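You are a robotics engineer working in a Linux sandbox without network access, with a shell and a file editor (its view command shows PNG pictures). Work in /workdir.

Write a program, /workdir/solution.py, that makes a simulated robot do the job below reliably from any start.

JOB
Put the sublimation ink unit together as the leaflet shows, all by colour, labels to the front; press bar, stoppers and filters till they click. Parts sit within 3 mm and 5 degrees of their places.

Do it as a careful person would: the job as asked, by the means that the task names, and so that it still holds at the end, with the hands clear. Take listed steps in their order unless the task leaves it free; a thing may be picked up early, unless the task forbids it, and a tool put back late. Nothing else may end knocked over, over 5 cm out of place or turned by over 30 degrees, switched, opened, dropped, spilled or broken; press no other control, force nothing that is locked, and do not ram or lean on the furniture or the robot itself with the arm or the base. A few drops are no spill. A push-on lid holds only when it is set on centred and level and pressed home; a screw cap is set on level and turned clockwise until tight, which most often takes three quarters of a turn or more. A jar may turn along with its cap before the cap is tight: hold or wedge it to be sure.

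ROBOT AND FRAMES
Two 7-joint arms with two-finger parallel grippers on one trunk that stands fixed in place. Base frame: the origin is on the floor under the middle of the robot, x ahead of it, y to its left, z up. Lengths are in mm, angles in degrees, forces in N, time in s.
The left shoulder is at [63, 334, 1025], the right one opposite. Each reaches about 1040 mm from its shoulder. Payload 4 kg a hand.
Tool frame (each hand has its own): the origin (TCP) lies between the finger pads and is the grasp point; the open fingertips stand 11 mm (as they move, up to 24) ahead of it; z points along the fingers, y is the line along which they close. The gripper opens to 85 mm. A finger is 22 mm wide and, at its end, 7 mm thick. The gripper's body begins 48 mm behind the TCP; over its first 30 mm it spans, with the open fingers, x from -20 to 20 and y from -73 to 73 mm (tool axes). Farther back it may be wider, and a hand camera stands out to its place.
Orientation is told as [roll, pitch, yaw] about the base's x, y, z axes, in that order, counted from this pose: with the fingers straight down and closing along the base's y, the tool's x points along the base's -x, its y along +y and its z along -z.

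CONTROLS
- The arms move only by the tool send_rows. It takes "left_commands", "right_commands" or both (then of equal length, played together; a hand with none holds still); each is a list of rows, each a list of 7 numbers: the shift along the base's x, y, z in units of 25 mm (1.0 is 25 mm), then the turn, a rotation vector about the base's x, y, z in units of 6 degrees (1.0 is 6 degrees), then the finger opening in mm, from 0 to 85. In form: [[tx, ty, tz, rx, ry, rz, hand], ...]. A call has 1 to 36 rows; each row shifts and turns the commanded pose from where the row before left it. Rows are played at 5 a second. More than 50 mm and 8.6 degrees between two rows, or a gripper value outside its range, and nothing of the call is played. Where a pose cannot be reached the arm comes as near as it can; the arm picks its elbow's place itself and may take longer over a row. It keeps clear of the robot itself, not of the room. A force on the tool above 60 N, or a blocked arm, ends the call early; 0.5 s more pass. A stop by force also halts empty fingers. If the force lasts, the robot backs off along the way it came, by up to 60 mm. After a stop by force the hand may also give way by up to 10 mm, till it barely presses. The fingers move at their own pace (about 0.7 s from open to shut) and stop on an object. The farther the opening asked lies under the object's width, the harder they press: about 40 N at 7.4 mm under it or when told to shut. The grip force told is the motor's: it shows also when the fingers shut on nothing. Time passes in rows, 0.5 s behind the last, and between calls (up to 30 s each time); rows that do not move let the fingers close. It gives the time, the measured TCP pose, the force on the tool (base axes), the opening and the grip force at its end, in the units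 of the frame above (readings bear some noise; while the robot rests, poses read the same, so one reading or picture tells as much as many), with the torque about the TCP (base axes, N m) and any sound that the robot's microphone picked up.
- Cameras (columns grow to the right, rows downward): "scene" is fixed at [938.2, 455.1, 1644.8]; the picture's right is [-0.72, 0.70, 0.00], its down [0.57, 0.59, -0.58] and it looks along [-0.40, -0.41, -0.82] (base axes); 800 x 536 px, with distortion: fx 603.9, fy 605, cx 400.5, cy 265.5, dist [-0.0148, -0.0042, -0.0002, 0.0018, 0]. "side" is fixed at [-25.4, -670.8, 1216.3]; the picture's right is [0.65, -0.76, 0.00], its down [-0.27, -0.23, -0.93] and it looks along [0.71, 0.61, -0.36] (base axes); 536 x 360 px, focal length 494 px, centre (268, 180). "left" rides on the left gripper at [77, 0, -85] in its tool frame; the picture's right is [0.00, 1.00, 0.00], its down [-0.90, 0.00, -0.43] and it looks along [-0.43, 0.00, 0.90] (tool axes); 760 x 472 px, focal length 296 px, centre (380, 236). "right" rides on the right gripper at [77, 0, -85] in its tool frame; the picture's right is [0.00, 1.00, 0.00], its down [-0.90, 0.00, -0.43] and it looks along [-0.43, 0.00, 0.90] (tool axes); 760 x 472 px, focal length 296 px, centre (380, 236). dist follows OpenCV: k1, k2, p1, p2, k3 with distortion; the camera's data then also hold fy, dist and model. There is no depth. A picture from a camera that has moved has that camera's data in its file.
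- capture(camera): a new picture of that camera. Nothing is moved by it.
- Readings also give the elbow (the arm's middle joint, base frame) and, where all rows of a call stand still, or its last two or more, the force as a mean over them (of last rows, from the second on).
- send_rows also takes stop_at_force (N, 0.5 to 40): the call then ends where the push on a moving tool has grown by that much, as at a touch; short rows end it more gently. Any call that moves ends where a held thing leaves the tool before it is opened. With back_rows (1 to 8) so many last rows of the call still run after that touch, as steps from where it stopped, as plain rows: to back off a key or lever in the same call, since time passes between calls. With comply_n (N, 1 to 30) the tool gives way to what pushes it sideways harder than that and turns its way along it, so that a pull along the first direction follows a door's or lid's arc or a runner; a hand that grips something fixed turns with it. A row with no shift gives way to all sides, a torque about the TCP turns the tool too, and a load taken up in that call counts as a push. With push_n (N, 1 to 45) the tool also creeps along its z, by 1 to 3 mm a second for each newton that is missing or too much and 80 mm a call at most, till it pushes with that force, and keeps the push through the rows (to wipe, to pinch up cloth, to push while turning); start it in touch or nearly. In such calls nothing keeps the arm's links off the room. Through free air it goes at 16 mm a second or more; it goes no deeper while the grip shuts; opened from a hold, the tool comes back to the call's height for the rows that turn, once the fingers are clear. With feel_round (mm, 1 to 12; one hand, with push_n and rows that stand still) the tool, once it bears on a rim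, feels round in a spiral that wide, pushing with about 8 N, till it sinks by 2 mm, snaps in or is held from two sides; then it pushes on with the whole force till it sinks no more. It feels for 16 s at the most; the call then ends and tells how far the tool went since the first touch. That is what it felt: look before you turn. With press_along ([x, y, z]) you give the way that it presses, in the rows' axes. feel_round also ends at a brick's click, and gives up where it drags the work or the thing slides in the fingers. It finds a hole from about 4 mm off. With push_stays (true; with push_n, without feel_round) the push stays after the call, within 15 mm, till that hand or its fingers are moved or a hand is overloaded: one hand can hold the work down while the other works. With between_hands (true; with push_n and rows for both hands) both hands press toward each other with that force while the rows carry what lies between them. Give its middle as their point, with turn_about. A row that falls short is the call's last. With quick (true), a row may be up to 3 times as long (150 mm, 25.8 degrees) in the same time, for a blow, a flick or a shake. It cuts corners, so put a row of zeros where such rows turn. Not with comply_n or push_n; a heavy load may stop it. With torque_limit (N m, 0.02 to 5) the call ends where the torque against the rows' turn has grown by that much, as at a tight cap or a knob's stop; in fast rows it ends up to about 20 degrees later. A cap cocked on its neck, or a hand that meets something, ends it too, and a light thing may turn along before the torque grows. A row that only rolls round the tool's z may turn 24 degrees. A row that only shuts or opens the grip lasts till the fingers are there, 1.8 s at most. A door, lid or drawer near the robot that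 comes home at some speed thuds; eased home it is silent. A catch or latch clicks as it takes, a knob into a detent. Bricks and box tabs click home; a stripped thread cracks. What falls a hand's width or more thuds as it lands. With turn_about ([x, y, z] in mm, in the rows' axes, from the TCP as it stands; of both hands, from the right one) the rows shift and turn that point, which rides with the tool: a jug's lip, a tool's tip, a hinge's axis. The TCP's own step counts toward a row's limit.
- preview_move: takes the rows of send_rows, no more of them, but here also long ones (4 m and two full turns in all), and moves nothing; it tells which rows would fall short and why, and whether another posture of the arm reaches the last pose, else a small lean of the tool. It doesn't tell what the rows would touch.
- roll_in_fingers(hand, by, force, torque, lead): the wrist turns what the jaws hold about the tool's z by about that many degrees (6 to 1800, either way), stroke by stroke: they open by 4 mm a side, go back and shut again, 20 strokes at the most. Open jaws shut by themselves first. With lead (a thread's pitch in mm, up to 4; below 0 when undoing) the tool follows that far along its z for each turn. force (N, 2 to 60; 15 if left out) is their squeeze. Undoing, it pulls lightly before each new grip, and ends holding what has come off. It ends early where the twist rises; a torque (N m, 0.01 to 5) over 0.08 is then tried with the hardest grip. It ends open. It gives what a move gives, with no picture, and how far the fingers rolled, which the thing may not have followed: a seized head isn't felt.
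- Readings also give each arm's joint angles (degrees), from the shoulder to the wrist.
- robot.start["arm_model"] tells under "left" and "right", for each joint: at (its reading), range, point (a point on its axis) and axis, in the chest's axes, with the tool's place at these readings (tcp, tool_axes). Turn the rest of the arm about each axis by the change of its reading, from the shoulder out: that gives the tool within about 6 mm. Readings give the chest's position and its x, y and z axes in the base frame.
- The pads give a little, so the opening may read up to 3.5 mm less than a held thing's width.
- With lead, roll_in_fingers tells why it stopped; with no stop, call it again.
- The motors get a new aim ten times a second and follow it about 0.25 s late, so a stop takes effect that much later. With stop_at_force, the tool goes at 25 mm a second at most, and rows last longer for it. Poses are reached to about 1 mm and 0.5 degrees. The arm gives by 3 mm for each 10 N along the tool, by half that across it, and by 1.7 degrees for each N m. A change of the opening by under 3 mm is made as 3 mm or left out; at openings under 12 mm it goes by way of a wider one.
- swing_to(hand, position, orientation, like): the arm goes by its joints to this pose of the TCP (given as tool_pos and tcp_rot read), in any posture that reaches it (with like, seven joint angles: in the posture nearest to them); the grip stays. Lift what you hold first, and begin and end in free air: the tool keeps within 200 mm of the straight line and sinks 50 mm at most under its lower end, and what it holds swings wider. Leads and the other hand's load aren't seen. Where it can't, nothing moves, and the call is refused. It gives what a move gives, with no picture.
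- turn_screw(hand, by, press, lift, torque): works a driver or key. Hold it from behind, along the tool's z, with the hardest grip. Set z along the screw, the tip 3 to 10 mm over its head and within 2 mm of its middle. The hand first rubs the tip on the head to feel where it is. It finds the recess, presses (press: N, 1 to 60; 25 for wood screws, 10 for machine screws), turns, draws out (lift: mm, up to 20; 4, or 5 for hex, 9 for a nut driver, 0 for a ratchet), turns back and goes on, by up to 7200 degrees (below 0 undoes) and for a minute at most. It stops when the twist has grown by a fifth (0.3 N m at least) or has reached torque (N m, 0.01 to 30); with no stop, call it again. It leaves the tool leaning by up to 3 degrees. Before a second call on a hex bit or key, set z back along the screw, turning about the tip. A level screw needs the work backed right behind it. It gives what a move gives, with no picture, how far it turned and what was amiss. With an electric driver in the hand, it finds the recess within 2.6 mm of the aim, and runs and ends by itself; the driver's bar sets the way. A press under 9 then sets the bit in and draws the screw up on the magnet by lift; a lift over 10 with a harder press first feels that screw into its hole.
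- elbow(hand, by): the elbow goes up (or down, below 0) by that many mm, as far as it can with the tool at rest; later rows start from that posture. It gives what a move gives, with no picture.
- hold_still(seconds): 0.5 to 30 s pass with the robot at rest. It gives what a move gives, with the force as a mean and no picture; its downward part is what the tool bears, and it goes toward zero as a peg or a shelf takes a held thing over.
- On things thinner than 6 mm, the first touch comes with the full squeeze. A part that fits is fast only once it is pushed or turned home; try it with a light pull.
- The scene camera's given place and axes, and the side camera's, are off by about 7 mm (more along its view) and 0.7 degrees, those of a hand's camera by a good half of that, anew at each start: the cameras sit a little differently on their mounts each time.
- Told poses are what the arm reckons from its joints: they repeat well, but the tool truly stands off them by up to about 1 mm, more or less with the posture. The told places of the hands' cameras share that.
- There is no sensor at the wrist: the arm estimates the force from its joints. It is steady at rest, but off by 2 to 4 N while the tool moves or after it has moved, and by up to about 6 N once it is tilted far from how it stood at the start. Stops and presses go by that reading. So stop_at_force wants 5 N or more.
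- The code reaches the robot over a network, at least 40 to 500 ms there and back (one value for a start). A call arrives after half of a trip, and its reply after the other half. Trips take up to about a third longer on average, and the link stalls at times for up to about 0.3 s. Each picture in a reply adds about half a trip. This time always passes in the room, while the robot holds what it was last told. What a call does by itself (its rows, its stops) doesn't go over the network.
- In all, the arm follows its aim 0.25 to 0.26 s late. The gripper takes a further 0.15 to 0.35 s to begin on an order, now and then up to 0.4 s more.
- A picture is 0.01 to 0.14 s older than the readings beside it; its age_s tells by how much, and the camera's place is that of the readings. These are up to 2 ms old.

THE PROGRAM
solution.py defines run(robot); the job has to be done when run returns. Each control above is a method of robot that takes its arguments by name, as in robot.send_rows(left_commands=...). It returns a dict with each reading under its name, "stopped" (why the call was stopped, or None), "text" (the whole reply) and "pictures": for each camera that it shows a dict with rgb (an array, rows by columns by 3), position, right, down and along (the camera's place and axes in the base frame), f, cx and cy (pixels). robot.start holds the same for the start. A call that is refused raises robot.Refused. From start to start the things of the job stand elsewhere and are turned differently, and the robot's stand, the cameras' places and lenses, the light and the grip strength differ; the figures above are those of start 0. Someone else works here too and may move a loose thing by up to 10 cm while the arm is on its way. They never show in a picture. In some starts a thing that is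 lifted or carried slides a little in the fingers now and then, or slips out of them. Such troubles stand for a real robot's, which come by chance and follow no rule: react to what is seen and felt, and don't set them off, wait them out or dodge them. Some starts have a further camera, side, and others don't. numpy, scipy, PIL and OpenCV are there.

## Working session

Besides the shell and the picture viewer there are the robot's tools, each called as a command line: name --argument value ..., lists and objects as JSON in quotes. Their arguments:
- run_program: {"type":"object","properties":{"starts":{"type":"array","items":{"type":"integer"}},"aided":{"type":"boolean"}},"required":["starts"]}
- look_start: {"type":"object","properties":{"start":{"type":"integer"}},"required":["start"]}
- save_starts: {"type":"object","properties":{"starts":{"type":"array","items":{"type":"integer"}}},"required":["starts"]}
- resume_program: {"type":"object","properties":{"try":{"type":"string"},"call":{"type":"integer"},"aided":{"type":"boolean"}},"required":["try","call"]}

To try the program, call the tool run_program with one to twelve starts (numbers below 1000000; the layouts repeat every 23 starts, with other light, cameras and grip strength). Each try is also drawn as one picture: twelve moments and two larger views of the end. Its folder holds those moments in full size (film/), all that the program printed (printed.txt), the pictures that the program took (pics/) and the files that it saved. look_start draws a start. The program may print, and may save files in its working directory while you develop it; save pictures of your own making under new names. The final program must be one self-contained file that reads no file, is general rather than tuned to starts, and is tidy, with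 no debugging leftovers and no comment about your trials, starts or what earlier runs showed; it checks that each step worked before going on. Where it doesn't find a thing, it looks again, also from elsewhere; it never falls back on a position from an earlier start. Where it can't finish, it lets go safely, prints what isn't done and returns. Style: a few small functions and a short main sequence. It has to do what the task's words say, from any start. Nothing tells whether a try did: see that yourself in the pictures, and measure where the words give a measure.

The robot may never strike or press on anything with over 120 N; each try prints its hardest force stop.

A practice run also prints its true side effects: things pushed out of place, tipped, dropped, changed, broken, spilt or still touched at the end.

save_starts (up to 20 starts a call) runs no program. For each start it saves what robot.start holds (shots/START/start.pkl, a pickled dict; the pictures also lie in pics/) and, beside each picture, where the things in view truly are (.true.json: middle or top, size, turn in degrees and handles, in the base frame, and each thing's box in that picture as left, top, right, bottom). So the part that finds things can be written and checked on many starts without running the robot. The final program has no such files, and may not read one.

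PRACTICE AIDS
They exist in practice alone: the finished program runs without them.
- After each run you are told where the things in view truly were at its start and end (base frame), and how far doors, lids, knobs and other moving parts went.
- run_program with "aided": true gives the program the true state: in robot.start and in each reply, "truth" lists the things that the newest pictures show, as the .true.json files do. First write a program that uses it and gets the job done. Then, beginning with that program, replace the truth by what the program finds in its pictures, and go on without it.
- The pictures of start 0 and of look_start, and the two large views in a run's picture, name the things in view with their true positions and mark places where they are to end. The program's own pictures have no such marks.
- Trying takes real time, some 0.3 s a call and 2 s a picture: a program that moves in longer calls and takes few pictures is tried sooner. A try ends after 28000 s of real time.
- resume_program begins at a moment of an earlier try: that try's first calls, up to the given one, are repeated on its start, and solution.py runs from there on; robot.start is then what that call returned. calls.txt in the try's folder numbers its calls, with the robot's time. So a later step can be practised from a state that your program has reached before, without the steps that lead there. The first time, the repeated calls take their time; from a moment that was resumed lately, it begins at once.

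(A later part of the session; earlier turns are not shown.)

View /workdir/runs/041_start210/film.png

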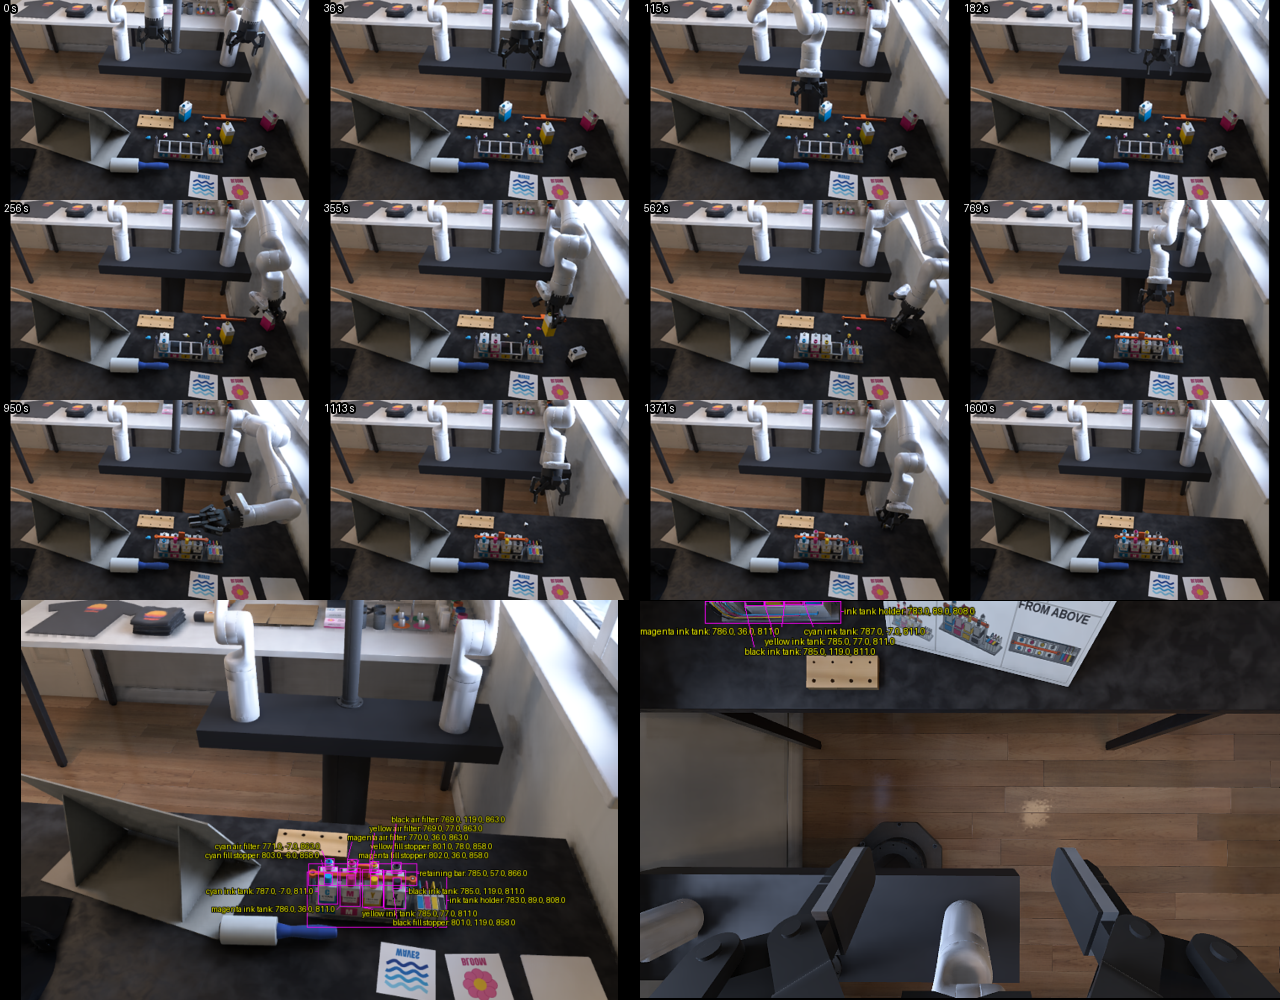

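View /workdir/runs/041_start212/film.png

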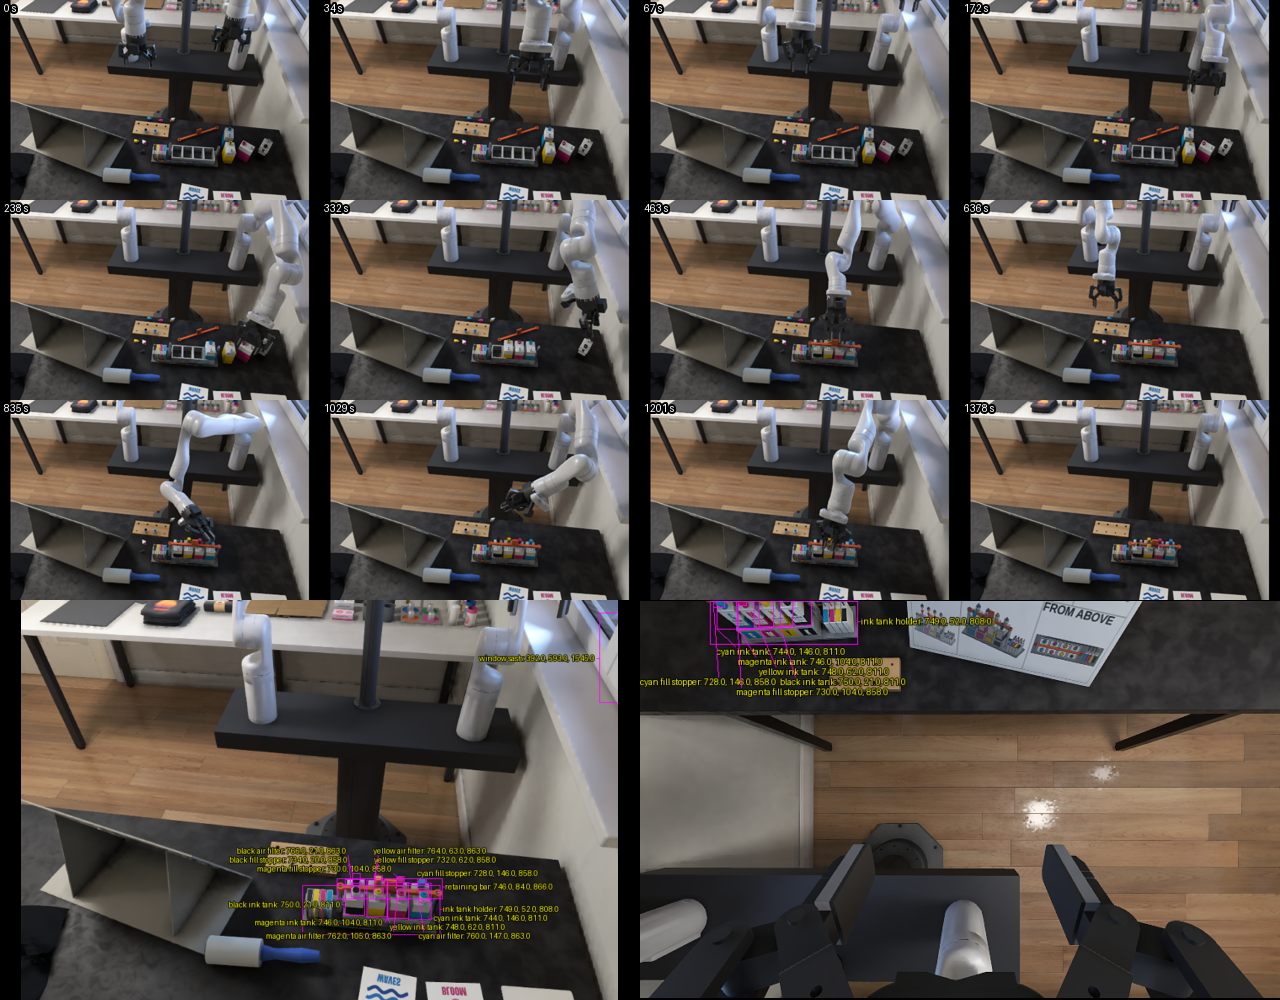

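```bash
cd /workdir && cp solution.py final_041.py && for s in 210 211 212 213 214; do echo == $s; cat runs/041_start$s/printed.txt; ls runs/041_start$s | head -20; done; grep -n -i "start\b\|trial\|debug\|open(" solution.py | head -30
```

```text
== 210
black tank: it slipped out of the fingers
black stopper: it slipped out of the fingers
The unit is assembled.
calls.txt
film
film.png
pics
printed.txt
solution.py
== 211
magenta stopper: it slipped out of the fingers
magenta filter: the magenta filter is not where it was
The unit is assembled.
calls.txt
film
film.png
pics
printed.txt
solution.py
== 212
black tank: it slipped out of the fingers
The unit is assembled.
calls.txt
film
film.png
pics
printed.txt
solution.py
== 213
The unit is assembled.
calls.txt
film
film.png
pics
printed.txt
solution.py
== 214
The unit is assembled.
calls.txt
film
film.png
pics
printed.txt
solution.py
57:def turn_between(start, end):
58:    return Rotation.from_matrix(end[:3, :3] @ start[:3, :3].T).as_rotvec(degrees=True)
111:# Faces to pinch: closing axis, width, from and to what height the face runs, and trial places for
173:    start, ray = (eye - shape[:, 1:4])[None], (points - eye)[:, None] + 1e-9
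175:    near, far = (-half * np.sign(ray) - start) / ray, (half * np.sign(ray) - start) / ray
176:    a, b = (ray[..., :2] ** 2).sum(2), (ray[..., :2] * start[..., :2]).sum(2)
177:    root = b * b - a * ((start[..., :2] ** 2).sum(2) - half[:, 0] ** 2)
799:        model = robot.start["arm_model"][side]
800:        self.points = np.array(model["point"]) + robot.start["chest position"]
802:        self.read(robot.start)
804:        self.first_view = View(robot.start["pictures"][side], self.pose, self.gap, self.mount)
881:        rows = [[*(end - start)[:3, 3] / 25, *turn_between(start, end) / 6, self.opening]
882:                for start, end in itertools.pairwise([self.aim, *poses])]
982:        stops = np.vstack([first] + [np.linspace(start, end, int(max(abs(end - start) / ([45] * 6 + [130]))) + 2)[1:]
983:                                     for start, end in itertools.pairwise(corners_)])
984:        track = np.vstack([np.linspace(start, end, 9) for start, end in itertools.pairwise(stops)])
1144:        return np.array([nudged(start, way * share) for start, way in zip(poses, ways * SWEEP)])
1417:    start, clicks, most = hand.pose, hand.clicks, 0
1420:        most, (*drift, rise) = max(most, hand.force[2]), (hand.pose - start)[:3, 3]
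```

View /workdir/runs/041_start211/film.png

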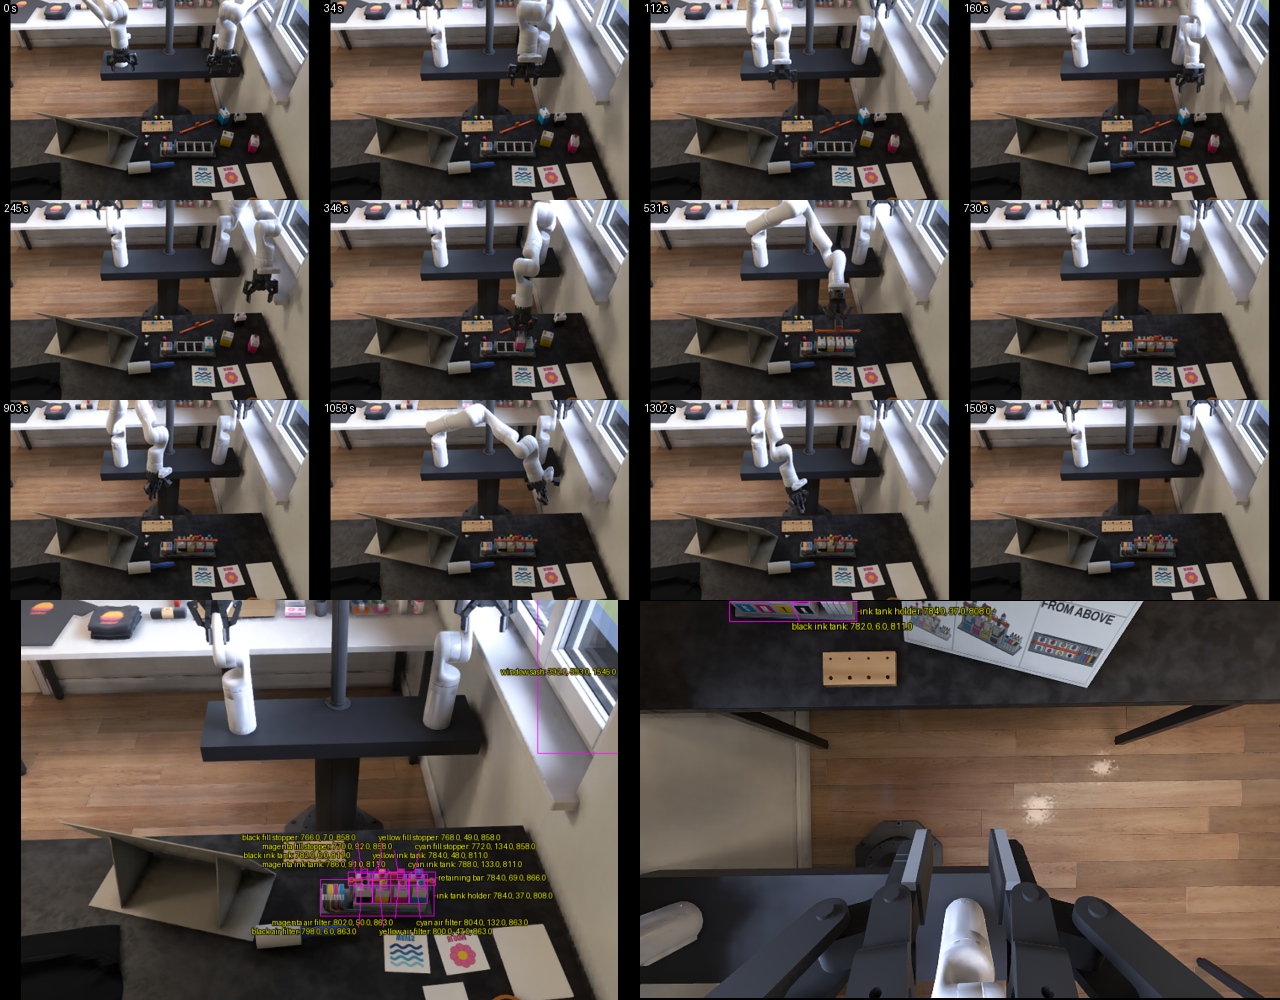

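View /workdir/runs/041_start213/film.png

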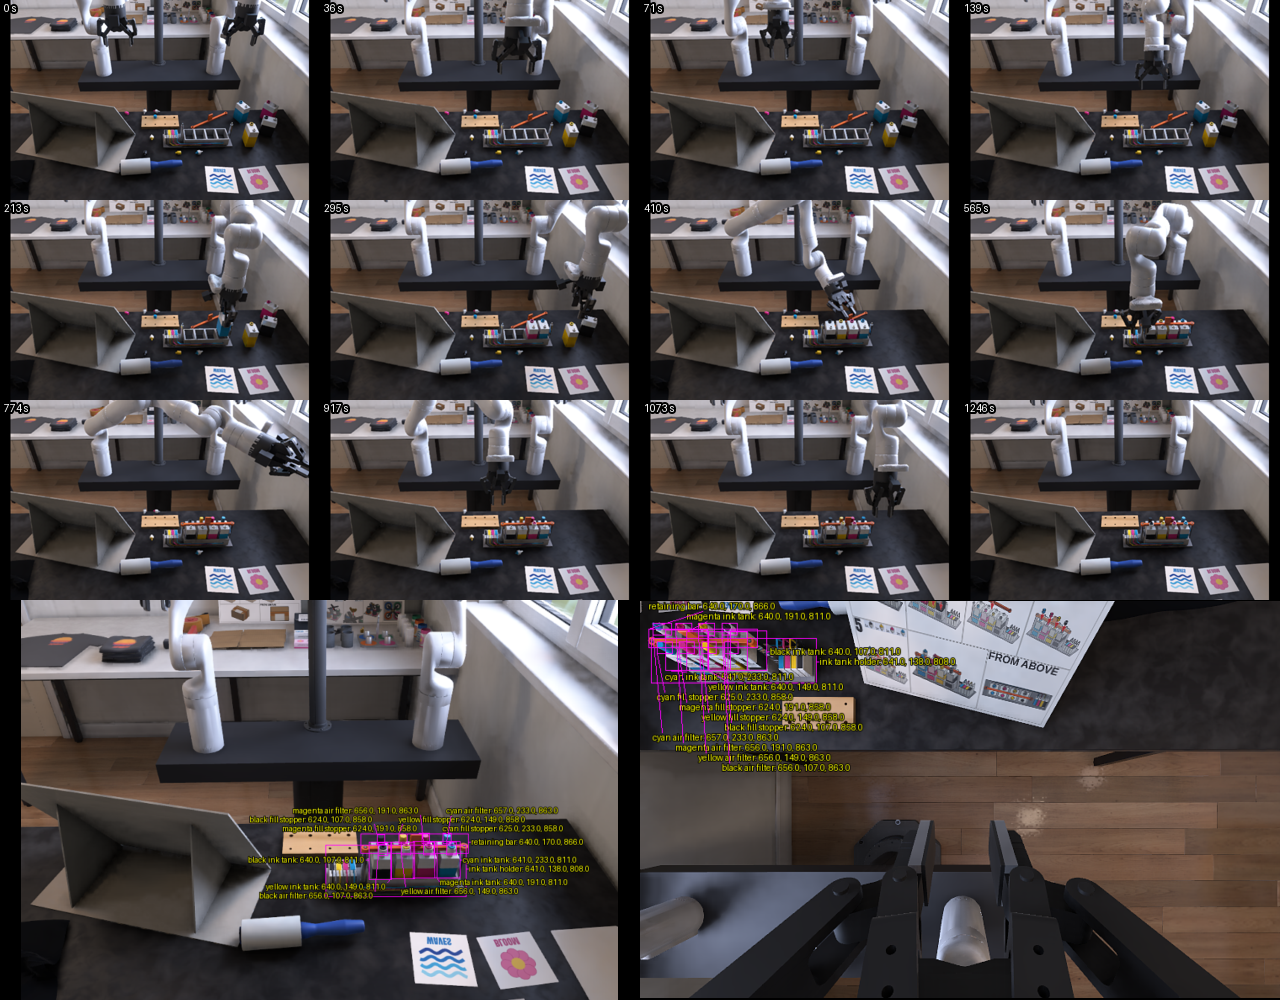

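View /workdir/runs/041_start214/film.png

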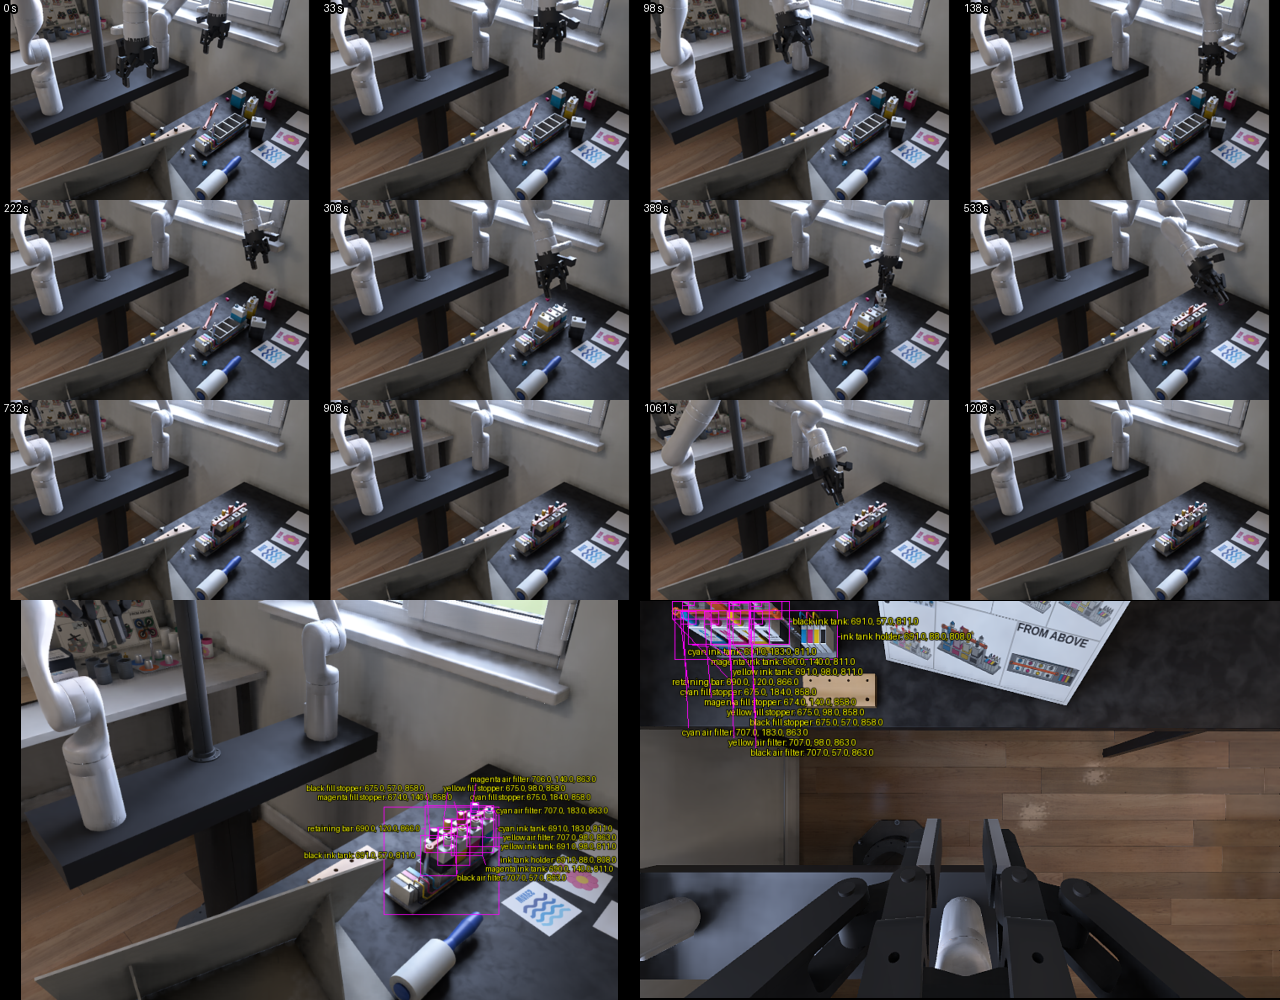

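```bash
cd /workdir && cmp solution.py runs/041_start214/solution.py && echo same; grep -n "truth\|pickle\|imwrite\|np.save\|#D" solution.py; sed -n 1,22p solution.py; tail -50 solution.py; for s in 205 206 207 208 209; do echo == $s; cat runs/040_start$s/printed.txt; done
```

```text
same
"""Assemble the sublimation ink unit: tanks, retaining bar, fill stoppers, air filters.

Poses are 4 x 4 matrices (mm). Every thing is a set of boxes and upright cylinders in its own
frame; these shapes serve to find it, to measure its pose and to keep the hands clear of it.
"""
import collections
import contextlib
import copy
import functools
import itertools
import warnings

import cv2
import numpy as np
from scipy import ndimage
from scipy.spatial.transform import Rotation

warnings.filterwarnings("ignore", "Gimbal lock")
X, Y, Z = np.eye(3)
RANDOM = np.random.default_rng(0)


        bench.finish(name)
        return
    for _ in range(5):
        shift(bench, name, troubles, final)
        if name in bench.done or not final:
            return
    raise Trouble("it could not be turned the right way")


def persist(step, bench, *arguments, tries=3):
    """Try a step till it goes without trouble; tells whether it did."""
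    for troubles in range(tries):
        try:
            step(bench, *arguments, troubles)
            return True
        except (Trouble, bench.hands[0].robot.Refused) as trouble:
            print(f"{title(arguments[0]) if arguments else step.__name__}: {trouble}")
    return False


def assemble(bench):
    for name in ORDER[5:]:
        if name in bench.things and hemmed_in(bench, name):
            persist(install, bench, name, False)
    for name in ORDER:
        if not persist(install, bench, name, True, tries=8):
            return
    persist(review, bench, tries=2)


def review(bench, troubles):
    """Look the finished unit over; only the parts that are seen in their places count as done."""
    views = look_at(bench, HOLDER, bench.things[HOLDER])
    bench.done = [name for name in bench.done if in_place(bench, name, views)]


def withdraw(bench, troubles):
    """Set down what is still in hand and move both hands clear."""
    empty_hands(bench)
    for hand in bench.hands:
        park(bench, hand)


def run(robot):
    bench = Bench([Hand(robot, side) for side in ("left", "right")])
    if persist(survey, bench):
        assemble(bench)
    persist(withdraw, bench)
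    missing = [name for name in ORDER if name not in bench.done]
    print("Not done: " + ", ".join(map(title, missing)) if missing else "The unit is assembled.")
== 205
The unit is assembled.
== 206
black stopper: the black stopper was not found
The unit is assembled.
== 207
cyan tank: the holder is not where it was
The unit is assembled.
== 208
cyan stopper: stopped in row 2 (left hand): the held thing left the tool; the commanded pose is now the measured one
cyan stopper: the fingers did not close on it
The unit is assembled.
== 209
magenta stopper: it slipped out of the fingers
cyan stopper: the cyan stopper is not where it was
cyan stopper: the fingers did not close on it
black stopper: it has shifted in the fingers
The unit is assembled.
```

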